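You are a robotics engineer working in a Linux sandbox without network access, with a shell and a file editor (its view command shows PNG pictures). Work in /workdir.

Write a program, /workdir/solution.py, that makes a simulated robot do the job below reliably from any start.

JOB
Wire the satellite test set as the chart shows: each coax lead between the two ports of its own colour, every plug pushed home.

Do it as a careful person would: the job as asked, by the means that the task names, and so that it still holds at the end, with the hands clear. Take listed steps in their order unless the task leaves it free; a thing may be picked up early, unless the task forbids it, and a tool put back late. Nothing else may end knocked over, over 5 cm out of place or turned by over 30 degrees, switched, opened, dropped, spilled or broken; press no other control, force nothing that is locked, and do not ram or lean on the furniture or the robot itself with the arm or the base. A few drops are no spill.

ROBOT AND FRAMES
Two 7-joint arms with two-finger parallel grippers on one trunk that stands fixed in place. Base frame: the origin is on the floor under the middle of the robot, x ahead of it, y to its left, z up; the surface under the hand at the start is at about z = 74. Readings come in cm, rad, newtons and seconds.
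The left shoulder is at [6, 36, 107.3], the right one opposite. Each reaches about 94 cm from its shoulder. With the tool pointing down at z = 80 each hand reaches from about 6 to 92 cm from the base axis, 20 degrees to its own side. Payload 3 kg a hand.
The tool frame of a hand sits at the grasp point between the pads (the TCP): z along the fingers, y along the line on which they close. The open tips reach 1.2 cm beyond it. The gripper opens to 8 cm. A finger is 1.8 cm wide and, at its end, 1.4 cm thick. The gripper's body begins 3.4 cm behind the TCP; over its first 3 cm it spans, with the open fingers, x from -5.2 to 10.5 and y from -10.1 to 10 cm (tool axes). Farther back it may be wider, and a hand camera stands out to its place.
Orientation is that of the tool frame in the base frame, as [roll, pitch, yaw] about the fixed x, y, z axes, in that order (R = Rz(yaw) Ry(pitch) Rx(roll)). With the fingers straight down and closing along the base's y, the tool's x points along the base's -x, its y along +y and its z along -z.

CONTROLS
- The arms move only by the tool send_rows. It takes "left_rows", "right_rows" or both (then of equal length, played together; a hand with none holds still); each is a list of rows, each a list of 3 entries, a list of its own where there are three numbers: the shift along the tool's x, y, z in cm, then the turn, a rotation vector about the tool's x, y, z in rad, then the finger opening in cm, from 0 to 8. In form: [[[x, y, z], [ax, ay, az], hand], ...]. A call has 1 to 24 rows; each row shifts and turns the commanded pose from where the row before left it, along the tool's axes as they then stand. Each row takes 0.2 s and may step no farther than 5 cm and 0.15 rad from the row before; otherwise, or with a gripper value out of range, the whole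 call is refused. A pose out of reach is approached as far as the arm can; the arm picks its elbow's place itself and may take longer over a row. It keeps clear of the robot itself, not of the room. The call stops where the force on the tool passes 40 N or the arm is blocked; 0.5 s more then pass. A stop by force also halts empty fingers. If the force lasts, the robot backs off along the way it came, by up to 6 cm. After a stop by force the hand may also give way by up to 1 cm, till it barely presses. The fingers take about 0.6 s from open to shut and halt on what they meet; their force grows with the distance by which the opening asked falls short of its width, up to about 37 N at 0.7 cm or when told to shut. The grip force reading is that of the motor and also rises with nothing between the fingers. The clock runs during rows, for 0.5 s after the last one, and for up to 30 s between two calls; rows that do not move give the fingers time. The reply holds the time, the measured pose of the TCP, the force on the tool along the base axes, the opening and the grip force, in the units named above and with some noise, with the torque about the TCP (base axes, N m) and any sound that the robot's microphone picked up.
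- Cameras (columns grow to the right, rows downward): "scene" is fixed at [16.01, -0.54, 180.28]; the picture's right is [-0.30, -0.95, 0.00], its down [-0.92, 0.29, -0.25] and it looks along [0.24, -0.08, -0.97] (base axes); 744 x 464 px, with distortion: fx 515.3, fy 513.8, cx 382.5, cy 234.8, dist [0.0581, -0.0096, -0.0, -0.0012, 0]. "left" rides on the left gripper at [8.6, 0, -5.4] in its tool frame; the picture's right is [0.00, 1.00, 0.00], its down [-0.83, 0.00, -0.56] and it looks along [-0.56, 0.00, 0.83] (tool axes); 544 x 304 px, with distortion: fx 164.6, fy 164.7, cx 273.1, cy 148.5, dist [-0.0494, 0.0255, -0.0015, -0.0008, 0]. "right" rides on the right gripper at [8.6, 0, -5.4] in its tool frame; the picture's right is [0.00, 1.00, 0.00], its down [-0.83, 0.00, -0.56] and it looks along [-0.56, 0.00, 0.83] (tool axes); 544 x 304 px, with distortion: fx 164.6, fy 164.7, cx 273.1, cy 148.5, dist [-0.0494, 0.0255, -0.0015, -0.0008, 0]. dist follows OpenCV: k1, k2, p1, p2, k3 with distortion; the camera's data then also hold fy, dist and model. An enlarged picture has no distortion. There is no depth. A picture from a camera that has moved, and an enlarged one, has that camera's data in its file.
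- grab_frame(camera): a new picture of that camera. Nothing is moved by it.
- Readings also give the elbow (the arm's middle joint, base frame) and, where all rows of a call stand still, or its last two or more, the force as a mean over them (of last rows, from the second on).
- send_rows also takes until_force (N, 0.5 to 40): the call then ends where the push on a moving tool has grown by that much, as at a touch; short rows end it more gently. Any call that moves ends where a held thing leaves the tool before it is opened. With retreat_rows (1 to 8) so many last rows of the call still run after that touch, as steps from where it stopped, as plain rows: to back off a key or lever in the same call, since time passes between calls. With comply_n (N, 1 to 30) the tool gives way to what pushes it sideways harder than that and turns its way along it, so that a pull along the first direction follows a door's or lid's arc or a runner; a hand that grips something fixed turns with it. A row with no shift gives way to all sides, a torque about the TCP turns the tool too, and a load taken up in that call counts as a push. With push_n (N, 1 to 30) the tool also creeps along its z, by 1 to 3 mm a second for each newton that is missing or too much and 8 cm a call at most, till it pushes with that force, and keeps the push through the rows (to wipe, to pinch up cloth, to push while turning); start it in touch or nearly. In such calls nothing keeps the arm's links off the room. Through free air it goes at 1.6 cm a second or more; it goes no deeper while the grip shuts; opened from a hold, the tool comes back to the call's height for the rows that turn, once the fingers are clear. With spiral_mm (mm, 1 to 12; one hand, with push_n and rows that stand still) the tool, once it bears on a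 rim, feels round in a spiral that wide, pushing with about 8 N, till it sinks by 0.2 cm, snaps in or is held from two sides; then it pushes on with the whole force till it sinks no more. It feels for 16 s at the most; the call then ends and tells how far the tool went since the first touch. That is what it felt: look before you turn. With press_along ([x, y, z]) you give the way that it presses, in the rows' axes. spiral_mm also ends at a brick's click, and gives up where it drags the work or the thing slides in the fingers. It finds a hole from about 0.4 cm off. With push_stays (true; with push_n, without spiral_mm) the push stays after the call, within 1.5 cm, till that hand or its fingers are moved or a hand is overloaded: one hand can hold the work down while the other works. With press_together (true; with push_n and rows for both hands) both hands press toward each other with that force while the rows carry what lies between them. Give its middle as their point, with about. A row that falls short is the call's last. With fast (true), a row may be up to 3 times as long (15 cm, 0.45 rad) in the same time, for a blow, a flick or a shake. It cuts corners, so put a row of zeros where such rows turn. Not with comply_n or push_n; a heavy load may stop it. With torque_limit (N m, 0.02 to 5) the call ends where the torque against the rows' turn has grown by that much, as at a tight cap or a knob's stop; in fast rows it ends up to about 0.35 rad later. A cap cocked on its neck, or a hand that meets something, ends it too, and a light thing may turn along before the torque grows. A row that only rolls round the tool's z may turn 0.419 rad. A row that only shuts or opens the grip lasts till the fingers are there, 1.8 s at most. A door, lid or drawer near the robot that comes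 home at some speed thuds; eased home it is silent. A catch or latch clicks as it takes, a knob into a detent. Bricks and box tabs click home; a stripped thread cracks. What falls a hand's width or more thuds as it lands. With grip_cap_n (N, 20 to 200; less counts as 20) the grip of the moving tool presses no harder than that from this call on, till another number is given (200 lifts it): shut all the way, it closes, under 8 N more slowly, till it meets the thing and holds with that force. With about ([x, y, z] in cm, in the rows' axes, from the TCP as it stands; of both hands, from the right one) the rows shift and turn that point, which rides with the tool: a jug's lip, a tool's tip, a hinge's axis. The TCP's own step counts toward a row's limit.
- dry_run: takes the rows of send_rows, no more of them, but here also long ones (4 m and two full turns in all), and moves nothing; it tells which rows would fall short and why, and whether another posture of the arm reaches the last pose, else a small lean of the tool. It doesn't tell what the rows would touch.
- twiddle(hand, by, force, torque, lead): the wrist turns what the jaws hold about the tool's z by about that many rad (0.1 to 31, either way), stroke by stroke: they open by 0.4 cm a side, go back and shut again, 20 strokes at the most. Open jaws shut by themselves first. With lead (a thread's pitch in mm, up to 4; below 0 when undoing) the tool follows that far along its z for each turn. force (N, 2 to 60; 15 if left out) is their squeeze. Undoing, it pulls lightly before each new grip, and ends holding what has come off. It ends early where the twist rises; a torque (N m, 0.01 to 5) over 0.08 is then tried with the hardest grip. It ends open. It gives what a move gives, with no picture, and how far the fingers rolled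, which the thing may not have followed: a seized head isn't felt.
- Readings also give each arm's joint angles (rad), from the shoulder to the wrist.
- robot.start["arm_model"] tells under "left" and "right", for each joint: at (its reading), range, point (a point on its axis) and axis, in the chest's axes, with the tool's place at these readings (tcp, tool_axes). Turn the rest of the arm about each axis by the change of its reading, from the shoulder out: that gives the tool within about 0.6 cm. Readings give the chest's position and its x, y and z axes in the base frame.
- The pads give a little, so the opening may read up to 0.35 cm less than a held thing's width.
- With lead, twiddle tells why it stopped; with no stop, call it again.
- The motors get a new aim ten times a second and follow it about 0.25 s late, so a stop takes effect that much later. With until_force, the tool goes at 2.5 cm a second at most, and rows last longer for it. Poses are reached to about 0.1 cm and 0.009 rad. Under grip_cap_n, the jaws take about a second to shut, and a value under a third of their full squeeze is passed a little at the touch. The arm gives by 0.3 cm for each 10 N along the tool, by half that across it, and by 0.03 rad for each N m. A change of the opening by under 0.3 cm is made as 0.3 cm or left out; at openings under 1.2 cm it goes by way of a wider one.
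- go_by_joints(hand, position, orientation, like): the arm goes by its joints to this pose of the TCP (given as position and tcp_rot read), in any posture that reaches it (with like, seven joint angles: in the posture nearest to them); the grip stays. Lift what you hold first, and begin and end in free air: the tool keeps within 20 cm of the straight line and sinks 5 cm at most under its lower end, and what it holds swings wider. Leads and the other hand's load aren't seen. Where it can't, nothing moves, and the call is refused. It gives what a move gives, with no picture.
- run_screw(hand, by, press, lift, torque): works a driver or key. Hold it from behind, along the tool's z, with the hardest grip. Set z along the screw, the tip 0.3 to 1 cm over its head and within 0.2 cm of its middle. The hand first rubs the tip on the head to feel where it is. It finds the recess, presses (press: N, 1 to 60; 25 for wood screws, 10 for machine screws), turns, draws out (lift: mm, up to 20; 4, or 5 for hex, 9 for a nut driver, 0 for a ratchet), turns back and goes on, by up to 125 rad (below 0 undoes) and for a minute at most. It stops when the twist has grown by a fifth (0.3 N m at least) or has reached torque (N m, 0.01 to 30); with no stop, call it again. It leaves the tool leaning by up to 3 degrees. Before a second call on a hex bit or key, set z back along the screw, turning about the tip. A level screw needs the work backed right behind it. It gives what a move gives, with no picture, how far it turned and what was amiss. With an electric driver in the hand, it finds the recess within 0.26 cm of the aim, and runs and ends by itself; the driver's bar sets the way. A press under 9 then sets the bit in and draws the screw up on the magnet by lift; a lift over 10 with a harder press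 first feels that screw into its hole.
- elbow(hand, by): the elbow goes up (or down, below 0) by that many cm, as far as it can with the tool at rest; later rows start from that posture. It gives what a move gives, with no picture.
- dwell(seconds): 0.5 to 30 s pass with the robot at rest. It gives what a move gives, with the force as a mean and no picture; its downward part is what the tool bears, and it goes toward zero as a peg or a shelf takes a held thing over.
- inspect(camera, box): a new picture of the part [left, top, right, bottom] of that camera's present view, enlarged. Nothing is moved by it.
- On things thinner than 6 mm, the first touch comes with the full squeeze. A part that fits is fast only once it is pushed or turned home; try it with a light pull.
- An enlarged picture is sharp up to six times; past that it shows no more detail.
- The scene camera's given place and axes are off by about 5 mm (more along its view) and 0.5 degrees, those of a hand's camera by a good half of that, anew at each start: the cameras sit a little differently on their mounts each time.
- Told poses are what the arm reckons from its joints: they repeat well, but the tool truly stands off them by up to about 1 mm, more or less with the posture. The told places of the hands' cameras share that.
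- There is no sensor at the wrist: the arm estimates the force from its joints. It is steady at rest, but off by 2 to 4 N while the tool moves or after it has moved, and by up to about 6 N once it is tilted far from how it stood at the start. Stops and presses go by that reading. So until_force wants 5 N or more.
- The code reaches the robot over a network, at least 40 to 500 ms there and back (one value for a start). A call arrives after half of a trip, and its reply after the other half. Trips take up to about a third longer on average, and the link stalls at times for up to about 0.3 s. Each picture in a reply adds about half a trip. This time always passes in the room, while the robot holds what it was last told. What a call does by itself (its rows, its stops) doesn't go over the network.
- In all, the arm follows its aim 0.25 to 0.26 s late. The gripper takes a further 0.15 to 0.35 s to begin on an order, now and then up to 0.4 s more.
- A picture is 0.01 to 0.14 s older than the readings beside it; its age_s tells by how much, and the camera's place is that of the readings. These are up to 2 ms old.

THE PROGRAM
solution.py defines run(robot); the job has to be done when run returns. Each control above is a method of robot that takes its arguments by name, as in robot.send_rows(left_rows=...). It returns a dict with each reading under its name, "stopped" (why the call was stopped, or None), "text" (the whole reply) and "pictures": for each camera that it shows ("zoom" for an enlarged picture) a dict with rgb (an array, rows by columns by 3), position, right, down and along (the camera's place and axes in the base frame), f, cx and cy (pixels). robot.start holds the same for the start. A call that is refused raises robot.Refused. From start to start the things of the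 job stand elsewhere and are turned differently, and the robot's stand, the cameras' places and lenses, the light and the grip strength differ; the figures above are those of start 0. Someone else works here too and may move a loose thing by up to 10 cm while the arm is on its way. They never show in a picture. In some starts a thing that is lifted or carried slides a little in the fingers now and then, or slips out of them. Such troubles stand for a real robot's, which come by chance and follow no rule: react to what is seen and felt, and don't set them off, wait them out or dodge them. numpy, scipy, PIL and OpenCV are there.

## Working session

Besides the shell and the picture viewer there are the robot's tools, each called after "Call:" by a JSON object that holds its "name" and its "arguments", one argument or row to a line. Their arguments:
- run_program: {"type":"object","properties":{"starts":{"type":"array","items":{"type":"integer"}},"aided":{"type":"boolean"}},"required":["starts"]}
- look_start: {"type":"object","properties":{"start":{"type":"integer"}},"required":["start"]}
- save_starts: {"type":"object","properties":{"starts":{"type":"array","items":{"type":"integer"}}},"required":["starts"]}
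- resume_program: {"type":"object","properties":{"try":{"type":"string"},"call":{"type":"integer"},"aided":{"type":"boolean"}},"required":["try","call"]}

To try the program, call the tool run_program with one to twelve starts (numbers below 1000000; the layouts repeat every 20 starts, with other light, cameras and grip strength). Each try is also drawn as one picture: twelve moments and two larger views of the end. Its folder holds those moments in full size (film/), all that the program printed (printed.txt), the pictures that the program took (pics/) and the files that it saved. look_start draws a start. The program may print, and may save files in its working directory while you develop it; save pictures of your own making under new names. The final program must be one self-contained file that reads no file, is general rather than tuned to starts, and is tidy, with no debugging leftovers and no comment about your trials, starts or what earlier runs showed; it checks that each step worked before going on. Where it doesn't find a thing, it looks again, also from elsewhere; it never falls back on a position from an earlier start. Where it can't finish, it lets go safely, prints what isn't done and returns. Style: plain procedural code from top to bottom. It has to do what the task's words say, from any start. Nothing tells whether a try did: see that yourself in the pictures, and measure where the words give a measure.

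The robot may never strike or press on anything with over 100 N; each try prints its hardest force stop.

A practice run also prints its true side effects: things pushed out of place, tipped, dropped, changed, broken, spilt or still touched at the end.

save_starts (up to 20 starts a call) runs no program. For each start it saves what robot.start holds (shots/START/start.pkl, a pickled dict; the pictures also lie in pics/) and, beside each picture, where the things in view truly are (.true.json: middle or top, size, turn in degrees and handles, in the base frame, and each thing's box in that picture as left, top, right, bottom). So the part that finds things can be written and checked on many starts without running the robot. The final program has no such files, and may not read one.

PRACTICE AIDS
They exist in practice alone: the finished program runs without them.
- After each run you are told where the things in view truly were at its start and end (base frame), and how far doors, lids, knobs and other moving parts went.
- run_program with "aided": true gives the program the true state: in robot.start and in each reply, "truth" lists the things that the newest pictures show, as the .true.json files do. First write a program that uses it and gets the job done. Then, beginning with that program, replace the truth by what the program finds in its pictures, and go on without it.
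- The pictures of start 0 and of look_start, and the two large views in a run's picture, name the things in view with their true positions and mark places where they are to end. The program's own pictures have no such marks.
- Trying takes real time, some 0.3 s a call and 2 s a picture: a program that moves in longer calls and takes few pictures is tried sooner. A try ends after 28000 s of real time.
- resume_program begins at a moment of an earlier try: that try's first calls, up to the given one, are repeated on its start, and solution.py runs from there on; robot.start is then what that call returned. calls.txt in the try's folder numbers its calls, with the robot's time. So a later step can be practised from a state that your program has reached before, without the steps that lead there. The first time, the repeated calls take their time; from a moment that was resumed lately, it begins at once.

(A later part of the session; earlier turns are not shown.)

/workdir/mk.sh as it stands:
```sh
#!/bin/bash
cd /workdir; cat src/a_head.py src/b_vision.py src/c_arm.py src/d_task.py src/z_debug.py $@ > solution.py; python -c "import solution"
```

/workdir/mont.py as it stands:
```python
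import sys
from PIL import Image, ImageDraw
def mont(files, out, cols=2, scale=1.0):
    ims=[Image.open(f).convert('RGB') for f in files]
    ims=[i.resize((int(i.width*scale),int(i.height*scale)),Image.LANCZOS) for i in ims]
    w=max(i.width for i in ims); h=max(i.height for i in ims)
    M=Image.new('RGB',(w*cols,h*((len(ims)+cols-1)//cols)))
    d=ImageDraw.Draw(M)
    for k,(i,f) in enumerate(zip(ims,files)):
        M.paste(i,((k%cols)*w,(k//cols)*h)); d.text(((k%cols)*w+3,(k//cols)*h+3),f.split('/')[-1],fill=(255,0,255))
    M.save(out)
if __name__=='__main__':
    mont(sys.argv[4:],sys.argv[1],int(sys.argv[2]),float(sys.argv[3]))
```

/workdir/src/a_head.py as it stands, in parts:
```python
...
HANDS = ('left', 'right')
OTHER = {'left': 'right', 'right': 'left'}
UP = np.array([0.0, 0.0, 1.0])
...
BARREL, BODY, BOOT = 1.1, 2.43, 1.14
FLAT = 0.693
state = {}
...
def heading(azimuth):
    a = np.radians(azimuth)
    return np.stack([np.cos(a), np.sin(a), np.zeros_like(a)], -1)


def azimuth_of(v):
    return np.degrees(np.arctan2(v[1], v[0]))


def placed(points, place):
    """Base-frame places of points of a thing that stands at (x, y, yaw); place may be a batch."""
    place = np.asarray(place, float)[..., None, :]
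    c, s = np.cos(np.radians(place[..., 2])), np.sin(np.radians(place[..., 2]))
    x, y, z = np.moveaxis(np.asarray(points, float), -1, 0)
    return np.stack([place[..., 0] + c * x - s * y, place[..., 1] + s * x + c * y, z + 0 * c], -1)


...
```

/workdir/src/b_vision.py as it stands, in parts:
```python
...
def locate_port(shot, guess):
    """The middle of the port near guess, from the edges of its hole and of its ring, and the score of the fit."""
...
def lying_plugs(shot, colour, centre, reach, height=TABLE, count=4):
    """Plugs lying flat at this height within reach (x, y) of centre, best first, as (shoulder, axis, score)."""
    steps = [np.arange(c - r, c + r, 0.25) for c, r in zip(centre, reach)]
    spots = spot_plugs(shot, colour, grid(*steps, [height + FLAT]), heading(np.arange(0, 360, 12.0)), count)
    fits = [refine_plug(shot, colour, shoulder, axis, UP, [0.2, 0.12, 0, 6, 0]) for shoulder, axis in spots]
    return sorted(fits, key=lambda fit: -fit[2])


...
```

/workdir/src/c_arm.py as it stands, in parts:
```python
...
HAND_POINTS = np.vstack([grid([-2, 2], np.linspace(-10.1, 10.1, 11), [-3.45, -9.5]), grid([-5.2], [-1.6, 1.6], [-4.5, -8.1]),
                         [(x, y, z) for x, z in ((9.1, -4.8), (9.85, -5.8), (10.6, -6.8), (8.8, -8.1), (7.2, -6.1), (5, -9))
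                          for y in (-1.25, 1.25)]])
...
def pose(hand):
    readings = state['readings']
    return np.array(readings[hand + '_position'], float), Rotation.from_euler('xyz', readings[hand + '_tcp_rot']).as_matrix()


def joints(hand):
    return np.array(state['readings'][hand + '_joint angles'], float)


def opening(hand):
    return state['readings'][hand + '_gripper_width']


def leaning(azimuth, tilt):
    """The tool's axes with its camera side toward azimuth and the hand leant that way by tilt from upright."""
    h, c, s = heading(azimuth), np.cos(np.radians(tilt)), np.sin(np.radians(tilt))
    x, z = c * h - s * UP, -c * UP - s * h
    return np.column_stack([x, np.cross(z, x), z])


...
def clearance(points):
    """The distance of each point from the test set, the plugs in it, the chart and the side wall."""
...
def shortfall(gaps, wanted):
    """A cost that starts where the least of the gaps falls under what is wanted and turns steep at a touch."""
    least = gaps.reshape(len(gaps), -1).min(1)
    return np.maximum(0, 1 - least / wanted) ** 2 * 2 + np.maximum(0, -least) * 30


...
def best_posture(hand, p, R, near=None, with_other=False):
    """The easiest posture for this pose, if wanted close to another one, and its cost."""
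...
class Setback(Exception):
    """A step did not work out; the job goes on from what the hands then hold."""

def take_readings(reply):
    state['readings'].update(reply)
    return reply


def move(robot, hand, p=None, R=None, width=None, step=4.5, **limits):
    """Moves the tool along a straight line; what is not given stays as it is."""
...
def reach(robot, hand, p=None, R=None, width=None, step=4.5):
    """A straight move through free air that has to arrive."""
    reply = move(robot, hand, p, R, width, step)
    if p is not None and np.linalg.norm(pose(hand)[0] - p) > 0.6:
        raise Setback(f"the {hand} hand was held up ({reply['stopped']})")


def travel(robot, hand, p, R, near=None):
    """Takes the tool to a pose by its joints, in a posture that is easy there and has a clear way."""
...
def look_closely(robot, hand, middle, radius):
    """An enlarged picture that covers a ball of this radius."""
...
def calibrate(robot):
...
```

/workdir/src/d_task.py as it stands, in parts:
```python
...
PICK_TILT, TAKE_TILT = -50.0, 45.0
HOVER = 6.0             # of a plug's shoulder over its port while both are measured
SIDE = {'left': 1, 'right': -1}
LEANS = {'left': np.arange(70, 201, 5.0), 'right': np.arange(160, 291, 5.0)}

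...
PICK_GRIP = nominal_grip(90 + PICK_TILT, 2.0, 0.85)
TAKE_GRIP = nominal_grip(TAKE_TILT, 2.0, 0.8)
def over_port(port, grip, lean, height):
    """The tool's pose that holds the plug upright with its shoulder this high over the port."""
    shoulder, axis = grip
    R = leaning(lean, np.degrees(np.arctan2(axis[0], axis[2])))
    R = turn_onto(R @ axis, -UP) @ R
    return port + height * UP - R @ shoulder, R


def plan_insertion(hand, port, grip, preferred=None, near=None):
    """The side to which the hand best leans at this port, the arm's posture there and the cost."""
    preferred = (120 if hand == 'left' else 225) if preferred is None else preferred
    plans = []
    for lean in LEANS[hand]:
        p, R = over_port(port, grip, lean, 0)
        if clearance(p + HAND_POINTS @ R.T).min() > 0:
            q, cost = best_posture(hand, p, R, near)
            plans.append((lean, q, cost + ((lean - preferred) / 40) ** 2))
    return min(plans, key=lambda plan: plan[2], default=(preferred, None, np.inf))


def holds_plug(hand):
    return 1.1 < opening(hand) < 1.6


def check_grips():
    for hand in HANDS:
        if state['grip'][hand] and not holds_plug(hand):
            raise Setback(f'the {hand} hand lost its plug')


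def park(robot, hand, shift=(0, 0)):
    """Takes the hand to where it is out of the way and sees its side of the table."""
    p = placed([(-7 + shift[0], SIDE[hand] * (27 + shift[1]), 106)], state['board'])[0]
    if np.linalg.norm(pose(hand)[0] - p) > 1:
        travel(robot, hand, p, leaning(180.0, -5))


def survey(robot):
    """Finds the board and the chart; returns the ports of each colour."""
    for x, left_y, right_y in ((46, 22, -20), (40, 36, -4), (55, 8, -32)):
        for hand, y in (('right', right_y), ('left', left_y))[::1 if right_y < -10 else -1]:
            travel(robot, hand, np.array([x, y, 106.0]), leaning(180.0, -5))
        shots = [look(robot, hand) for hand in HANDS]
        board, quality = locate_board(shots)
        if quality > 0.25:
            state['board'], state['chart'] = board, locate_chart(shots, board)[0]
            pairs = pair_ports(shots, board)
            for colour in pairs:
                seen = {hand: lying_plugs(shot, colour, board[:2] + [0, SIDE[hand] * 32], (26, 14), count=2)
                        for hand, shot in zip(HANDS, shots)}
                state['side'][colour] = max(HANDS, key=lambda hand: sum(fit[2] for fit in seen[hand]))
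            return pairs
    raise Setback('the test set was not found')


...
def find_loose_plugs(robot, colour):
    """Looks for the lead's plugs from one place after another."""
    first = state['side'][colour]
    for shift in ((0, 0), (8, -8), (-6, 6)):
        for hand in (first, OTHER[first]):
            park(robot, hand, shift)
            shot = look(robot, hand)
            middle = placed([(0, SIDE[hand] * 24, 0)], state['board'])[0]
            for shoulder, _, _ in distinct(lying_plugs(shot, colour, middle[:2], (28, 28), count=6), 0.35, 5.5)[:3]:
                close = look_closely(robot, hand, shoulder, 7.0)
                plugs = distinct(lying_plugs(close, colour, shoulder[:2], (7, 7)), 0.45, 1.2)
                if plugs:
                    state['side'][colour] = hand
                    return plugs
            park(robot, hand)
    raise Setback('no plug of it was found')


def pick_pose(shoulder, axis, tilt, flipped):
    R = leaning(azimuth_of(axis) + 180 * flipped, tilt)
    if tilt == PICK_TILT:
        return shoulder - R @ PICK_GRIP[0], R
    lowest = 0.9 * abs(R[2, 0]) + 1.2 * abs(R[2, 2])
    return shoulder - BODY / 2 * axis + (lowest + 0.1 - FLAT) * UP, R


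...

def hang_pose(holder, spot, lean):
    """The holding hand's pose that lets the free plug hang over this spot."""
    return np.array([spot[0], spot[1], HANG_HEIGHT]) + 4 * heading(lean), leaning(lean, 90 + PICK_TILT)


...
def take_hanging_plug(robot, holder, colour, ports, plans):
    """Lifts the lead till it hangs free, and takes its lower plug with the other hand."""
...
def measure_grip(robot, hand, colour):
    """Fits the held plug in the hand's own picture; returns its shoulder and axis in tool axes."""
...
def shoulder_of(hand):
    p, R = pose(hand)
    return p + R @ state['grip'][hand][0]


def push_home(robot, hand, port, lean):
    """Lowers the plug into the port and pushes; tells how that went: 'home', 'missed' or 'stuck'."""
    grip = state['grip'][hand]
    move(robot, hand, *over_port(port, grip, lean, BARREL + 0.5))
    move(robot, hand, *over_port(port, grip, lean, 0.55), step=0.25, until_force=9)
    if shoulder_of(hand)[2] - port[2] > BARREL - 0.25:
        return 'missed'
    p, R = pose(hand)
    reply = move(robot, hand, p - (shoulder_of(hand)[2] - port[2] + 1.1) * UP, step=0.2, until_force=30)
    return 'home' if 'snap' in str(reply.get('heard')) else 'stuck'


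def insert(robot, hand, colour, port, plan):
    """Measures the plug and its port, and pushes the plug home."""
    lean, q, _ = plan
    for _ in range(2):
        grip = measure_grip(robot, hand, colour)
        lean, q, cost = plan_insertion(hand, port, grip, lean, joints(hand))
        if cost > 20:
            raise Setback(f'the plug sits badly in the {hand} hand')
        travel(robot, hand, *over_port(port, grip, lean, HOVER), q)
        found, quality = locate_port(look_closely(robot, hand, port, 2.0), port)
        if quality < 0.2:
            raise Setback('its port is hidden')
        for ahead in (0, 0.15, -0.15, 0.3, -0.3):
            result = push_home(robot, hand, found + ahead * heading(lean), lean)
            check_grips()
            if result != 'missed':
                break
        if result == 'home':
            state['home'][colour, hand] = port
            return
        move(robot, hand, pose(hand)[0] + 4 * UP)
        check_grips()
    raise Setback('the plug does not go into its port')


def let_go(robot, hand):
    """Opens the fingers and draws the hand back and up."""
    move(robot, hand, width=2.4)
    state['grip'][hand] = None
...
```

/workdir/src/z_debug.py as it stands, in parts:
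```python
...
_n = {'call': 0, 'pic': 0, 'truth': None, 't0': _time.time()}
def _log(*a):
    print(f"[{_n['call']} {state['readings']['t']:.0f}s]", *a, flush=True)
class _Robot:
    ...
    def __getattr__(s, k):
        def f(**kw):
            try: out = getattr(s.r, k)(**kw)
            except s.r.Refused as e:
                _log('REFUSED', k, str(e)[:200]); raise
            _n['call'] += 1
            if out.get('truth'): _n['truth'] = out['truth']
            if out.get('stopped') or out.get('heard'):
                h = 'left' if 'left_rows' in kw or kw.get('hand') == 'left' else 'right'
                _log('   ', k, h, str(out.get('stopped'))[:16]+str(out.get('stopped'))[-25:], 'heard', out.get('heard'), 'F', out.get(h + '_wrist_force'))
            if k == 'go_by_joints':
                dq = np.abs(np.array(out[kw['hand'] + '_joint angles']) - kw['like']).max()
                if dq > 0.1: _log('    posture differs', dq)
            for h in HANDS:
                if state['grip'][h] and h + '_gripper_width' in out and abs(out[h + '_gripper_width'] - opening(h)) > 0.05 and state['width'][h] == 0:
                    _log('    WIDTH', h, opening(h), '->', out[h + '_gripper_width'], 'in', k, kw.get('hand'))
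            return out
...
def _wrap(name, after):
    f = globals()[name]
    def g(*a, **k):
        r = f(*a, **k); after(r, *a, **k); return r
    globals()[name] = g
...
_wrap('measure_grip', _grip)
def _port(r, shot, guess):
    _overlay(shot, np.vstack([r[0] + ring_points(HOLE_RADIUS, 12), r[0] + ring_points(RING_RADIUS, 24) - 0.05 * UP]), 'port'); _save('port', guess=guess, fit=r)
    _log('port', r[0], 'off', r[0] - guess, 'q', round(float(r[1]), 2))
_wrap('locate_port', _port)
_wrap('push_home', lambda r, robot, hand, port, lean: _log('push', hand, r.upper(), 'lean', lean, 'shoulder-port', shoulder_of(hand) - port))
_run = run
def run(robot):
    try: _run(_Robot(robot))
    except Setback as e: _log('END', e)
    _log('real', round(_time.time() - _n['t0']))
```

Call:
{"name": "run_program", "arguments": {
  "starts": [0],
  "aided": true
}}

```text
start 0: the program ran to its end; ended at 137 s after 59 calls; force stops 0; side effects: none; picture: runs/014_start0/film.png
truly, at the start (base frame, cm): black coax lead middle [65.3, 26.2, 74.3]; black coax plug middle [59.9, 16.4, 74.7], turned -17.0 degrees; black coax plug middle [64.5, 15.1, 74.7], turned -17.0 degrees; green coax lead middle [43.4, 28.6, 74.3]; green coax plug middle [40.0, 18.0, 74.7], turned -5.0 degrees; green coax plug middle [44.8, 17.6, 74.7], turned -5.0 degrees; red coax lead middle [54.0, 27.5, 74.3]; red coax plug middle [50.6, 16.8, 74.7], turned -5.0 degrees; red coax plug middle [55.4, 16.4, 74.7], turned -5.0 degrees; yellow coax lead middle [69.0, -45.4, 74.3]; yellow coax plug middle [62.6, -36.2, 74.7], turned 22.0 degrees; yellow coax plug middle [67.1, -34.4, 74.7], turned 22.0 degrees; white coax lead middle [45.0, -49.2, 74.3]; white coax plug middle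 [44.4, -38.0, 74.7], turned -9.0 degrees; white coax plug middle [49.1, -38.8, 74.7], turned -9.0 degrees; wiring chart middle [78.2, -3.4, 87.3], turned -87.0 degrees
truly, at the end (base frame, cm): black coax lead middle [65.3, 26.2, 74.3]; black coax plug middle [59.9, 16.4, 74.7], turned -17.0 degrees; black coax plug middle [64.5, 15.1, 74.7], turned -17.0 degrees; green coax lead middle [43.4, 28.6, 74.3]; green coax plug middle [40.0, 18.0, 74.7], turned -5.0 degrees; green coax plug middle [44.8, 17.6, 74.7], turned -5.0 degrees; red coax lead middle [52.0, -8.6, 85.6]; red coax plug middle [59.7, -12.1, 79.1], turned -18.0 degrees; red coax plug middle [53.2, 1.3, 81.5], turned 128.0 degrees; yellow coax lead middle [69.0, -45.4, 74.3]; yellow coax plug middle [62.6, -36.2, 74.7], turned 22.0 degrees; yellow coax plug middle [67.1, -34.4, 74.7], turned 22.0 degrees; white coax lead middle [45.0, -49.2, 74.3]; white coax plug middle [44.4, -38.0, 74.7], turned -9.0 degrees; white coax plug middle [49.1, -38.8, 74.7], turned -9.0 degrees; wiring chart middle [78.2, -3.4, 87.3], turned -87.0 degrees
[0 0s] offset {'left': array([-0.04,  0.08, -0.03]), 'right': array([-0.25, -0.07,  0.01])}
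[4 4s] board [ 51.95 -10.     0.01] chart [69.25 -4.42  3.82] {'red': 'left', 'black': 'left', 'yellow': 'right', 'green': 'left', 'white': 'right'}
[7 18s] found red [(array([55.44, 15.33, 74.69]), -95, np.float64(0.61)), (array([50.65, 15.74, 74.69]), -95, np.float64(0.56))]
[14 36s] picked red left [55.3  17.13 89.47] 1.29
[16 39s]     posture differs 0.14044711782155267
[20 57s] hang red [ 61.83 -11.73  92.08] off [2.08 0.42 0.08] tilt 4.8 az 63 q 0.69 err [-0.02 -0.02  0.01] true tilt 3 yaw -20.0
[22 61s] hang red [ 61.78 -11.76  92.03] off [-0.05 -0.04 -0.05] tilt 3.0 az 86 q 0.7 err [-0.02 -0.03 -0.03] true tilt 3 yaw -20.0
[26 71s] grip right angle 43.9 side 0.5 behind 2.10 beside 1.03 y -0.04 w 1.29 roll 6 q 0.69 tilt 1.2 az 67 err [-0.01 -0.06 -0.03] true tilt 2 yaw -20.0
[28 74s] port [ 59.83 -12.    77.84] off [0.09 0.15 0.14] q 0.56
[30 76s]     send_rows right stopped in row 5far along as the tool got heard None F [-2.6, -0.2, 3.1]
[30 78s] push right MISSED lean 225.0 shoulder-port [-0.02  0.03  1.02]
[33 81s]     send_rows right NoneNone heard snap F [-7.8, 0.2, 29.5]
[33 84s] push right HOME lean 225.0 shoulder-port [ 0.02  0.03 -0.08]
[38 94s] grip left angle 41.8 side -0.2 behind 2.01 beside 0.82 y 0.01 w 1.29 roll 1 q 0.66 tilt 2.1 az 116 err [-0.04  0.1   0.01] true tilt 2 yaw 133.0
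[40 98s] port [53.26  1.2  80.23] off [ 0.04 -0.05  0.03] q 0.59
[42 100s]     send_rows left stopped in row 5far along as the tool got heard None F [2.2, -0.2, 2.2]
[42 102s] push left MISSED lean 105.0 shoulder-port [-0.01  0.02  1.12]
[44 104s]     send_rows left stopped in row 5far along as the tool got heard None F [2.2, 0.5, 1.8]
[44 106s] push left MISSED lean 105.0 shoulder-port [ 0.02 -0.02  1.14]
[46 107s]     send_rows left stopped in row 5far along as the tool got heard None F [1.7, -1.7, 2.6]
[46 109s] push left MISSED lean 105.0 shoulder-port [-0.07  0.04  1.14]
[49 112s]     send_rows left stopped in row 9far along as the tool got heard snap F [1.6, -2.9, 3.6]
[49 115s] push left HOME lean 105.0 shoulder-port [ 0.02 -0.08  0.07]
[55 124s] found black [(array([59.61, 15.45, 74.69]), -104, np.float64(0.49)), (array([64.09, 14.1 , 74.69]), -105, np.float64(0.48))]
[59 136s]     send_rows left stopped in row 4far along as the tool got heard None F [1.1, -1.8, 2.6]
[59 137s] END the fingers came down on something
[59 137s] real 270
```

```bash
cd /workdir; awk '{printf "%s:%.1f%s ", $1, $2-p, substr($4,1,2); p=$2}' runs/014_start0/calls.txt; echo; ls runs/014_start0/film; python mont.py v/m.png 2 0.72 runs/014_start0/film/*{11,12}*.png 2>/dev/null || true
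```

```text
1:1.7go 2:2.3go 3:0.5gr 4:0.7gr 5:12.8go 6:0.5gr 7:2.5in 8:4.0go 9:2.6go 10:0.5in 11:2.8se 12:2.0se 13:1.6se 14:1.8se 15:2.8go 16:4.8go 17:5.0go 18:1.6se 19:6.1dw 20:0.5in 21:3.6se 22:0.6in 23:3.4se 24:1.6se 25:4.7go 26:0.5in 27:2.2go 28:0.5in 29:1.6se 30:2.2se 31:1.2se 32:2.0se 33:3.0se 34:2.0se 35:1.6se 36:1.7se 37:4.3go 38:0.5in 39:3.9go 40:0.5in 41:1.7se 42:2.1se 43:1.2se 44:2.1se 45:1.2se 46:2.0se 47:1.2se 48:2.0se 49:3.1se 50:1.5se 51:1.7se 52:1.5se 53:3.7go 54:0.5gr 55:2.5in 56:5.8go 57:0.5in 58:2.5se 59:1.7se 
00_0s.png
01_18s.png
02_31s.png
03_36s.png
04_49s.png
05_65s.png
06_78s.png
07_90s.png
08_104s.png
09_110s.png
10_124s.png
11_137s.png
```

View /workdir/runs/014_start0/film.png

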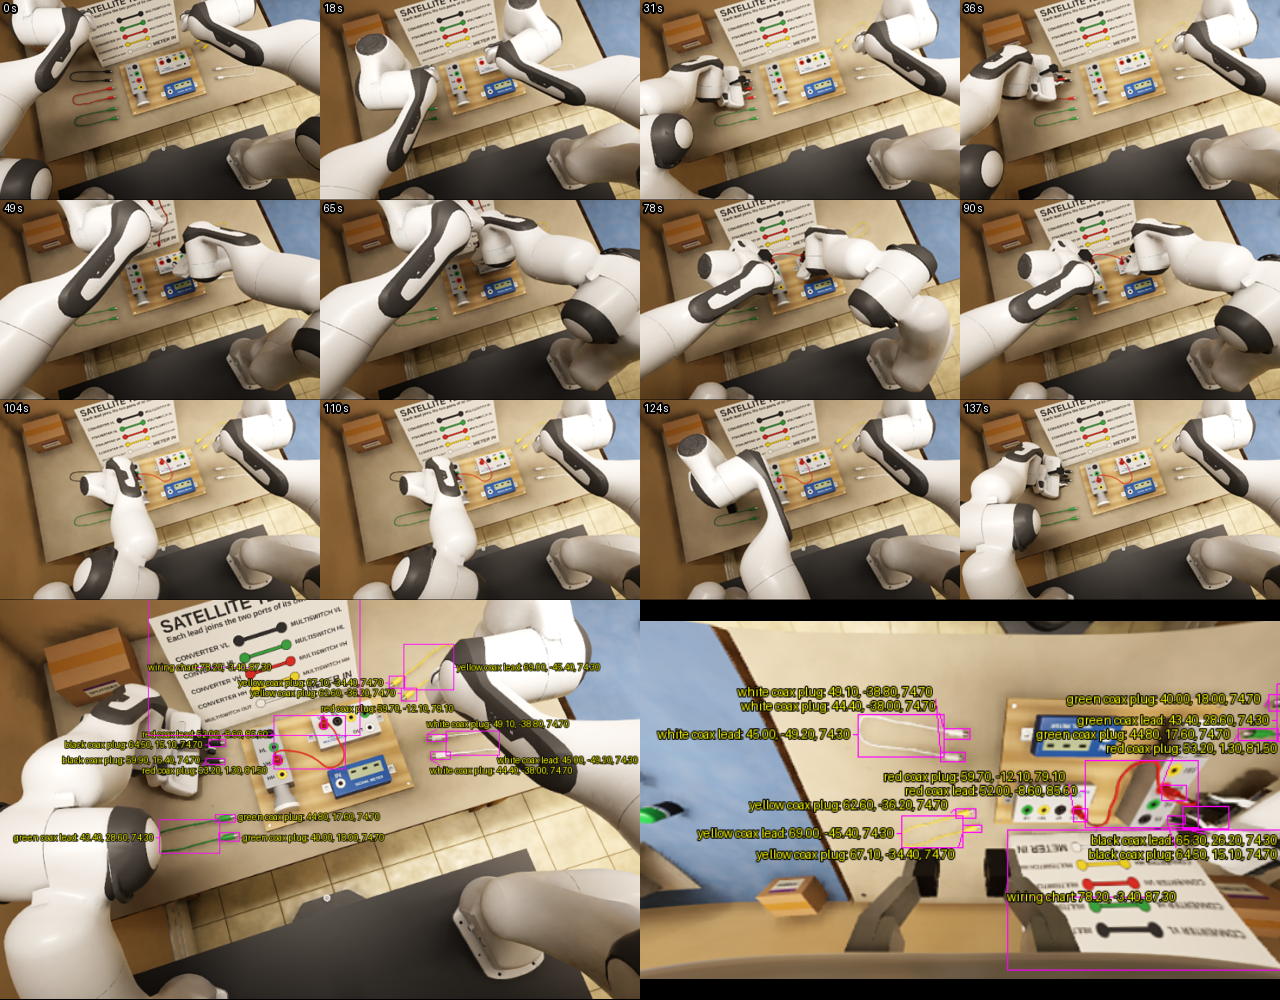

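```bash
cd /workdir; python - <<'E'
s=open('src/d_task.py').read()
old=s[s.index("def pick_pose"):s.index("def hang_pose")]
new='''def pick_pose(shoulder, axis, tilt, turn):
    """The tool's pose at a lying plug, with the hand leant by tilt and turned off the plug's line by turn."""
    R = leaning(azimuth_of(axis) + turn, tilt)
    if tilt == PICK_TILT:
        return shoulder - 1.5 * axis + 1.5 * heading(azimuth_of(axis) + turn) - R @ PICK_GRIP[0], R
    lowest = 0.9 * abs(R[2, 0]) + 1.2 * abs(R[2, 2])
    return shoulder - BODY / 2 * axis + (lowest + 0.1 - FLAT) * UP, R


def plan_pick(plugs):
    """Which plug to pick, with which hand and how. Only a pick at PICK_TILT holds it so that it can be plugged in."""
    ways = [(PICK_TILT, turn, 0) for turn in (0, -12, 12, -24, 24)]
    ways += [(tilt, flip + turn, 8) for tilt in (-20, 0) for flip in (0, 180) for turn in (0, -24, 24)]
    options = []
    for shoulder, axis, quality in plugs:
        neighbour = min([np.linalg.norm(np.cross(other[0] - shoulder, axis)) for other in plugs
                         if 0 < np.linalg.norm(other[0] - shoulder) < 6], default=9)
        failed = sum(np.linalg.norm(place - shoulder) < 1.2 for place in state['failed picks'])
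        for tilt, turn, cost in ways:
            skew = abs((turn + 90) % 180 - 90)
            width = np.clip(neighbour - 1.6, 2.0, 2.8) + skew / 30
            cost += skew / 30 + 4 * failed - 3 * quality + 5 * max(0, width / 2 + 2.2 + skew / 40 - neighbour)
            p, R = pick_pose(shoulder, axis, tilt, turn)
            least = cost + shortfall(clearance(p + HAND_POINTS @ R.T)[None], 2.0)[0]
            options += [(least, cost, hand, shoulder, axis, tilt, turn, width) for hand in HANDS]
    best_cost, best = 30, None
    for least, cost, hand, shoulder, axis, tilt, turn, width in sorted(options, key=lambda option: option[0]):
        if least < best_cost:
            q, effort = best_posture(hand, *pick_pose(shoulder, axis, tilt, turn))
            if cost + effort < best_cost:
                best_cost, best = cost + effort, (hand, shoulder, axis, tilt, turn, width, q)
    if best is None:
        raise Setback('its plugs lie where no hand can get at them')
    return best


def pick(robot, colour):
    """Picks one of the lead's plugs up from where it lies; returns the hand that holds it."""
    hand, shoulder, axis, tilt, turn, width, q = plan_pick(find_loose_plugs(robot, colour))
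    state['failed picks'].append(shoulder)
    park(robot, OTHER[hand])
    p, R = pick_pose(shoulder, axis, tilt, turn)
    travel(robot, hand, p + 7 * UP, R, q)
    close = look_closely(robot, hand, shoulder - axis, 4.0)
    fits = [fit for fit in lying_plugs(close, colour, (shoulder - axis)[:2], (1.6, 1.6), count=2) if fit[1] @ axis > 0.9]
    if not fits or fits[0][2] < 0.35:
        raise Setback('the plug is no longer where it was seen')
    shoulder, axis, _ = fits[0]
    p, R = pick_pose(shoulder, axis, tilt, turn)
    reach(robot, hand, p + 2 * UP, R, width)
    move(robot, hand, p, R, step=0.5, until_force=9)
    if pose(hand)[0][2] - p[2] > 0.35:
        raise Setback('the fingers came down on something')
    move(robot, hand, width=0)
    if not holds_plug(hand):
        raise Setback('the fingers missed the plug')
    axis = heading(azimuth_of(axis) + 180 * round(turn / 180) + turn)
    state['grip'][hand] = PICK_GRIP if tilt == PICK_TILT else (BODY / 2 * axis @ R, axis @ R)
    state['failed picks'].pop()
    reach(robot, hand, p + 14 * UP, R)
    check_grips()
    return hand


'''
s=s.replace(old,new)
old=s[s.index("def push_home"):]
new='''def push_home(robot, hand, port, lean):
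    """Lowers the plug onto the port and pushes; tells how that went: 'home', 'missed' or 'stuck'."""
    grip = state['grip'][hand]
    move(robot, hand, *over_port(port, grip, lean, BARREL + 0.4))
    reply = move(robot, hand, *over_port(port, grip, lean, -1.2), step=0.2, until_force=26)
    if 'snap' in str(reply.get('heard')):
        return 'home'
    return 'missed' if shoulder_of(hand)[2] - port[2] > BARREL - 0.3 else 'stuck'


def insert(robot, hand, colour, port):
    """Measures the plug and its port, and pushes the plug home."""
    for _ in range(2):
        grip = measure_grip(robot, hand, colour)
        lean, q, cost = plan_insertion(hand, port, grip, joints(hand))
        if cost > 20:
            raise BadGrip(hand)
        travel(robot, hand, *over_port(port, grip, lean, HOVER), q)
        check_grips()
        found, quality = locate_port(look_closely(robot, hand, port, 2.0), port)
        if quality < 0.2:
            raise Setback('its port is hidden')
        ways = heading(np.array([lean, lean + 90]))
        for miss in ((0, 0), (0.18, 0), (-0.18, 0), (0.36, 0), (-0.36, 0)):
            result = push_home(robot, hand, found + (state['aim'][hand] + miss) @ ways, lean)
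            check_grips()
            if result != 'missed':
                break
        if result == 'home':
            state['aim'][hand] += 0.6 * (ways @ (shoulder_of(hand) - found) - state['aim'][hand])
            state['home'][colour, hand] = np.r_[shoulder_of(hand)[:2], found[2]]
            return
        move(robot, hand, pose(hand)[0] + 4 * UP)
        check_grips()
    raise BadGrip(hand)


def let_go(robot, hand):
    """Opens the fingers and draws the hand back and up."""
    move(robot, hand, width=max(2.4, opening(hand)))
    state['grip'][hand] = None
    p, R = pose(hand)
    move(robot, hand, p - 3.5 * R[:, 2], step=1.5)
    move(robot, hand, p - 6 * R[:, 2] + 8 * UP)


def unplug(robot, hand, colour):
    """Takes a plug out of its port again, so that the lead's other end can be lifted by it."""
    port = state['home'].pop((colour, hand))
    lean, q, _ = plan_insertion(hand, port, PICK_GRIP)
    p, R = over_port(port, PICK_GRIP, lean, 0)
    state['home'][colour, hand] = port
    travel(robot, hand, p - 5 * R[:, 2] + 6 * UP, R, q)
    reach(robot, hand, p - 3 * R[:, 2], R, 2.5)
    move(robot, hand, p, R, step=0.5, until_force=10)
    move(robot, hand, width=0)
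    if not holds_plug(hand):
        raise Setback('the fingers missed the plug that was to come out again')
    del state['home'][colour, hand]
    state['grip'][hand] = PICK_GRIP
    move(robot, hand, p + 3 * UP, R, step=0.4)
    reach(robot, hand, p + 14 * UP, R)
    check_grips()


def wait_pose(hand, port, plan):
    """Where a hand holds its plug while the other hand works."""
    return (*over_port(port, PICK_GRIP, plan[0], 20), plan[1])


def carry_on(robot, colour, ports):
    """Wires one lead, from whatever state it is in."""
    grips, home = state['grip'], [hand for hand in HANDS if (colour, hand) in state['home']]
    if not any(grips.values()):
        if home:
            unplug(robot, home.pop(), colour)
        else:
            pick(robot, colour)
    if not home and not all(grips.values()):
        holder = 'left' if grips['left'] else 'right'
        plans = {hand: plan_insertion(hand, ports[hand], PICK_GRIP if hand == holder else TAKE_GRIP) for hand in HANDS}
        take_hanging_plug(robot, holder, colour, ports, plans)
        state['order'] = (OTHER[holder], holder)
        travel(robot, holder, *wait_pose(holder, ports[holder], plans[holder]))
        check_grips()
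    for hand in state['order']:
        if grips[hand]:
            insert(robot, hand, colour, ports[hand])
            let_go(robot, hand)
            park(robot, hand)


def regroup(robot):
    """After a setback: notes which plugs are still held, and takes the empty hands out of the way."""
    for hand in HANDS:
        if not (state['grip'][hand] and holds_plug(hand)):
            if np.linalg.norm(pose(hand)[0] - park_place(hand)) > 1:
                let_go(robot, hand)
            state['grip'][hand] = None
            park(robot, hand)


def wire(robot, colour, ports):
    """Wires one lead; returns None, or why it could not be done."""
    trouble = None
    for _ in range(8):
        try:
            if trouble:
                regroup(robot)
            return carry_on(robot, colour, ports)
        except Setback as setback:
            trouble = setback
    return trouble


def run(robot):
    state.clear()
    state.update({'readings': dict(robot.start), 'offset': {}, 'mount': {}, 'home': {}, 'side': {}, 'failed picks': [],
                  'grip': dict.fromkeys(HANDS), 'width': dict.fromkeys(HANDS, 8.0),
                  'aim': {hand: np.array([0.12, 0.0]) for hand in HANDS},
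                  'board': np.array([300.0, 0, 0]), 'chart': np.array([300.0, 0, 0])})
    calibrate(robot)
    pairs = survey(robot)
    for colour, ports in pairs.items():
        trouble = wire(robot, colour, ports)
        if trouble:
            print(f'The {colour} lead is not wired: {trouble}.')
            return
'''
s=s.replace(old,new)
old=s[s.index("def plan_insertion"):s.index("def holds_plug")]
new='''def plan_insertion(hand, port, grip, near=None):
    """The side to which the hand best leans at this port, the arm's posture there and the cost."""
    plans = []
    for lean in LEANS[hand]:
        p, R = over_port(port, grip, lean, 0)
        if clearance(p + HAND_POINTS @ R.T).min() > 0:
            q, cost = best_posture(hand, p, R, near)
            plans.append((lean, q, cost + ((lean - EASY_LEAN[hand]) / 40) ** 2))
    return min(plans, key=lambda plan: plan[2], default=(EASY_LEAN[hand], None, np.inf))


'''
s=s.replace(old,new)
s=s.replace("LEANS = {","EASY_LEAN = {'left': 120.0, 'right': 225.0}\nLEANS = {")
old=s[s.index("def park("):s.index("def survey")]
new='''def park_place(hand, shift=(0, 0)):
    return placed([(-7 + shift[0], SIDE[hand] * (27 + shift[1]), 106)], state['board'])[0]


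def park(robot, hand, shift=(0, 0)):
    """Takes the hand to where it is out of the way and sees its side of the table."""
    if np.linalg.norm(pose(hand)[0] - park_place(hand, shift)) > 1:
        travel(robot, hand, park_place(hand, shift), leaning(180.0, -5))


'''
s=s.replace(old,new)
s=s.replace("(7, 7)), 0.45, 1.2)","(7, 7)), 0.36, 1.2)").replace("count=6), 0.35, 5.5)","count=6), 0.28, 5.5)")
open('src/d_task.py','w').write(s)
s=open('src/c_arm.py').read()
s=s.replace('''def take_readings''','''class BadGrip(Setback):
    def __init__(self, hand):
        super().__init__(f'the plug in the {hand} hand could not be pushed home')
        self.hand = hand


def take_readings''')
open('src/c_arm.py','w').write(s)
s=open('src/z_debug.py').read()
s=s.replace("_log('push', hand, r.upper(), 'lean', lean, 'shoulder-port', shoulder_of(hand) - port))","_log('push', hand, r.upper(), 'lean', lean, 'shoulder-aim', shoulder_of(hand) - port, 'ahead/aside of found', heading(np.array([lean, lean + 90])) @ (shoulder_of(hand) - _n['found']), 'F', state['readings'][hand + '_wrist_force']))")
s=s.replace("def _port(r, shot, guess):\n","def _port(r, shot, guess):\n    _n['found'] = r[0]\n")
s=s.replace("if out.get('stopped') or out.get('heard'):","if (out.get('stopped') or out.get('heard')) and kw.get('until_force', 0) < 20:")
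s=s.replace("_run = run\n","""_wrap('plan_pick', lambda r, plugs: _log('plan pick', r[:6]))
_co = carry_on
def carry_on(*a):
    try: return _co(*a)
    except Setback as e:
        _log('SETBACK', a[1], e); raise
_run = run
""")
s=s.replace("    _log('real', round(_time.time() - _n['t0']))","    _log('home', len(state['home']), 'real', round(_time.time() - _n['t0']), _time.ctime())")
open('src/z_debug.py','w').write(s)
E
./mk.sh
```

```text
(no output)
```

Call:
{"name": "run_program", "arguments": {
  "starts": [0],
  "aided": true
}}

```text
start 0: the program ran to its end; ended at 327 s after 136 calls; force stops 0; side effects: none; picture: runs/015_start0/film.png
truly, at the start (base frame, cm): black coax lead middle [65.3, 26.2, 74.3]; black coax plug middle [59.9, 16.4, 74.7], turned -17.0 degrees; black coax plug middle [64.5, 15.1, 74.7], turned -17.0 degrees; green coax lead middle [43.4, 28.6, 74.3]; green coax plug middle [40.0, 18.0, 74.7], turned -5.0 degrees; green coax plug middle [44.8, 17.6, 74.7], turned -5.0 degrees; red coax lead middle [54.0, 27.5, 74.3]; red coax plug middle [50.6, 16.8, 74.7], turned -5.0 degrees; red coax plug middle [55.4, 16.4, 74.7], turned -5.0 degrees; yellow coax lead middle [69.0, -45.4, 74.3]; yellow coax plug middle [62.6, -36.2, 74.7], turned 22.0 degrees; yellow coax plug middle [67.1, -34.4, 74.7], turned 22.0 degrees; white coax lead middle [45.0, -49.2, 74.3]; white coax plug middle [44.4, -38.0, 74.7], turned -9.0 degrees; white coax plug middle [49.1, -38.8, 74.7], turned -9.0 degrees; wiring chart middle [78.2, -3.4, 87.3], turned -87.0 degrees
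truly, at the end (base frame, cm): black coax lead middle [65.6, -7.6, 83.4]; black coax plug middle [60.4, 1.3, 81.5], turned 128.0 degrees; black coax plug middle [59.7, -15.7, 79.1], turned -63.0 degrees; green coax lead middle [43.4, 28.6, 74.3]; green coax plug middle [40.0, 18.0, 74.7], turned -5.0 degrees; green coax plug middle [44.8, 17.6, 74.7], turned -5.0 degrees; red coax lead middle [51.7, -8.3, 83.0]; red coax plug middle [59.7, -12.1, 79.1], turned -28.0 degrees; red coax plug middle [53.2, 1.2, 81.5], turned 133.0 degrees; yellow coax lead middle [69.0, -45.4, 74.3]; yellow coax plug middle [62.6, -36.2, 74.7], turned 22.0 degrees; yellow coax plug middle [67.1, -34.4, 74.7], turned 22.0 degrees; white coax lead middle [45.0, -49.2, 74.3]; white coax plug middle [44.4, -38.0, 74.7], turned -9.0 degrees; white coax plug middle [49.1, -38.8, 74.7], turned -9.0 degrees
165s] grip right angle 46.9 side 0.2 behind 1.93 beside 1.19 y -0.09 w 1.29 roll 5 q 0.71 tilt 4.8 az -127 err [-0.   -0.07  0.04] true tilt 5 yaw -59.0
[71 168s] port [ 59.89 -15.53  77.79] off [0.14 0.23 0.09] q 0.55
[73 174s] push right HOME lean 225.0 shoulder-aim [-0.08  0.03  0.04] ahead/aside of found [ 0.18 -0.07] F [-4.0, -1.0, 2.8]
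[78 183s] grip left angle 43.8 side -0.4 behind 2.21 beside 0.90 y -0.02 w 1.29 roll 2 q 0.66 tilt 3.9 az 110 err [ 0.05  0.09 -0.  ] true tilt 5 yaw 128.0
[80 186s] port [60.48  1.01 80.11] off [ 0.05 -0.24 -0.09] q 0.66
[82 192s] push left MISSED lean 105.0 shoulder-aim [-0.05  0.02  1.15] ahead/aside of found [0.12 0.04] F [1.3, -1.2, 2.6]
[84 197s] push left HOME lean 105.0 shoulder-aim [0.02 0.04 0.06] ahead/aside of found [ 0.3  -0.04] F [1.7, 0.0, 1.8]
[94 206s] found yellow [(array([ 43.57, -14.25,  74.69]), -171, np.float64(0.37))]
[94 206s] plan pick ('left', array([ 43.57, -14.25,  74.69]), array([-0.99, -0.16,  0.  ]), 0, 0, np.float64(2.8))
[96 226s] SETBACK yellow the plug is no longer where it was seen
[104 235s] found yellow [(array([ 81.58, -15.25,  74.69]), -74, np.float64(0.41))]
[104 235s] SETBACK yellow its plugs lie where no hand can get at them
[106 235s] found yellow [(array([ 43.55, -14.24,  74.69]), -171, np.float64(0.37))]
[106 235s] plan pick ('right', array([ 43.55, -14.24,  74.69]), array([-0.99, -0.15,  0.  ]), 0, 180, np.float64(2.8))
[108 255s] SETBACK yellow the plug is no longer where it was seen
[116 266s] found yellow [(array([ 81.53, -15.25,  74.69]), -75, np.float64(0.42))]
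[116 266s] SETBACK yellow its plugs lie where no hand can get at them
[118 266s] found yellow [(array([ 43.57, -14.23,  74.69]), -172, np.float64(0.36))]
[118 266s] plan pick ('left', array([ 43.57, -14.23,  74.69]), array([-0.99, -0.15,  0.  ]), 0, 180, np.float64(2.8))
[120 289s] SETBACK yellow the plug is no longer where it was seen
[128 299s] found yellow [(array([ 81.52, -15.23,  74.69]), -75, np.float64(0.42))]
[128 299s] SETBACK yellow its plugs lie where no hand can get at them
[132 299s] found yellow [(array([ 81.43, -15.21,  74.69]), -76, np.float64(0.42))]
[132 299s] SETBACK yellow its plugs lie where no hand can get at them
[136 299s] found yellow [(array([ 81.59, -15.22,  74.69]), -74, np.float64(0.42))]
[136 299s] SETBACK yellow its plugs lie where no hand can get at them
The yellow lead is not wired: its plugs lie where no hand can get at them.
[136 299s] home 4 real 628 Fri Dec 25 11:25:20 2026
```

Call:
{"name": "run_program", "arguments": {
  "starts": [2],
  "aided": true
}}

```text
start 2: the program ran to its end; ended at 171 s after 93 calls; force stops 0; side effects: sat yellow lead a is still touched; picture: runs/016_start2/film.png
truly, at the start (base frame, cm): black coax lead middle [57.7, 46.7, 74.5]; black coax plug middle [57.8, 35.6, 74.7], turned 10.0 degrees; black coax plug middle [62.4, 36.6, 74.7], turned 14.0 degrees; green coax lead middle [34.9, 49.3, 74.3]; green coax plug middle [34.2, 38.1, 74.7], turned 9.0 degrees; green coax plug middle [38.9, 38.8, 74.7], turned 9.0 degrees; red coax lead middle [53.2, 45.6, 74.3]; red coax plug middle [45.9, 37.2, 74.7], turned -27.0 degrees; red coax plug middle [50.1, 34.8, 74.7], turned -28.0 degrees; yellow coax lead middle [57.1, -30.1, 74.3]; yellow coax plug middle [52.2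, -20.1, 74.7], turned 13.0 degrees; yellow coax plug middle [56.9, -19.0, 74.7], turned 13.0 degrees; white coax lead middle [44.0, -27.1, 74.3]; white coax plug middle [42.5, -16.1, 74.7], turned -5.0 degrees; white coax plug middle [47.3, -16.4, 74.7], turned -5.0 degrees; wiring chart middle [74.7, 6.8, 87.3], turned -96.0 degrees
truly, at the end (base frame, cm): black coax lead middle [59.0, 11.2, 88.5]; black coax plug middle [55.4, 21.2, 81.5], turned -143.0 degrees; black coax plug middle [54.7, 4.3, 79.1], turned -128.0 degrees; green coax lead middle [34.9, 49.3, 74.3]; green coax plug middle [34.2, 38.1, 74.7], turned 9.0 degrees; green coax plug middle [38.9, 38.8, 74.7], turned 9.0 degrees; red coax lead middle [46.8, 11.8, 83.4]; red coax plug middle [54.7, 7.9, 79.1], turned -24.0 degrees; red coax plug middle [48.2, 21.3, 81.5], turned 138.0 degrees; yellow coax lead middle [52.4, -27.1, 104.0]; yellow coax plug middle [52.2, -20.1, 119.2], turned 12.0 degrees; yellow coax plug middle [52.8, -28.2, 84.5], turned 129.0 degrees; white coax lead middle [44.0, -27.1, 74.3]; white coax plug middle [42.5, -16.1, 74.7], turned -5.0 degrees; white coax plug middle [47.3, -16.4, 74.7], turned -5.0 degrees
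d [0.12 0.04] F [-0.4, -3.2, 3.3]
[45 84s] found black [(array([63.79, 35.57, 74.69]), -75, np.float64(0.47)), (array([58.91, 34.4 , 74.69]), -96, np.float64(0.46))]
[45 84s] plan pick ('left', array([58.91, 34.4 , 74.69]), array([-0.1, -1. ,  0. ]), -50.0, 0, np.float64(2.8))
[51 97s] picked black left [59.09 36.65 89.44] 1.33
[52 97s]     posture differs 0.12331556273677236
[57 115s] hang black [54.55  3.93 92.14] off [-0.   -0.24  0.14] tilt 2.2 az 96 q 0.77 err [-0.05 -0.02 -0.03] true tilt 3 yaw -130.0
[59 118s] hang black [54.69  3.87 92.09] off [ 0.14 -0.06 -0.05] tilt 2.3 az 73 q 0.74 err [-0.02  0.03 -0.07] true tilt 3 yaw -131.0
[63 126s] grip right angle 43.7 side 0.4 behind 1.94 beside 0.83 y -0.07 w 1.37 roll -11 q 0.71 tilt 1.7 az 60 err [-0.03  0.05  0.04] true tilt 2 yaw -130.0
[65 128s] port [54.88  4.49 77.75] off [0.32 0.31 0.05] q 0.58
[67 133s] push right HOME lean 220.0 shoulder-aim [-0.1  -0.03  0.07] ahead/aside of found [ 0.24 -0.06] F [-3.2, -0.4, 0.7]
[72 139s] grip left angle 42.8 side -0.5 behind 1.94 beside 0.81 y 0.02 w 1.33 roll -4 q 0.64 tilt 2.8 az 115 err [ 0.   -0.08  0.09] true tilt 7 yaw -143.0
[74 142s] port [55.45 21.05 80.15] off [ 0.1  -0.12 -0.05] q 0.65
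[76 146s] push left HOME lean 105.0 shoulder-aim [0.06 0.05 0.17] ahead/aside of found [ 0.15 -0.04] F [-3.0, -2.3, 2.3]
[79 149s] REFUSED go_by_joints it found no way there; nothing moved
[83 152s] found yellow [(array([ 51.83, -18.93,  74.69]), 103, np.float64(0.63)), (array([ 56.47, -17.82,  74.69]), 104, np.float64(0.62))]
[83 152s] plan pick ('right', array([ 51.83, -18.93,  74.69]), array([-0.23,  0.97,  0.  ]), -50.0, 0, np.float64(2.8))
[89 167s] picked yellow right [ 52.42 -20.74  89.43] 1.33
[90 171s] SETBACK yellow the right hand has no clear way to [ 43.2  17.5 124. ]
[90 171s] SETBACK yellow the right hand has no clear way to [ 43.2  17.5 124. ]
[90 171s] SETBACK yellow the right hand has no clear way to [ 43.2  17.5 124. ]
[90 171s] SETBACK yellow the right hand has no clear way to [ 43.2  17.5 124. ]
[90 171s] SETBACK yellow the right hand has no clear way to [ 43.2  17.5 124. ]
[90 171s] SETBACK yellow the right hand has no clear way to [ 43.2  17.5 124. ]
[90 171s] SETBACK yellow the right hand has no clear way to [ 43.2  17.5 124. ]
[90 171s] SETBACK yellow the right hand has no clear way to [ 43.2  17.5 124. ]
The yellow lead is not wired: the right hand has no clear way to [ 43.2  17.5 124. ].
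[90 171s] home 4 real 384 Fri Dec 25 11:33:17 2026
```

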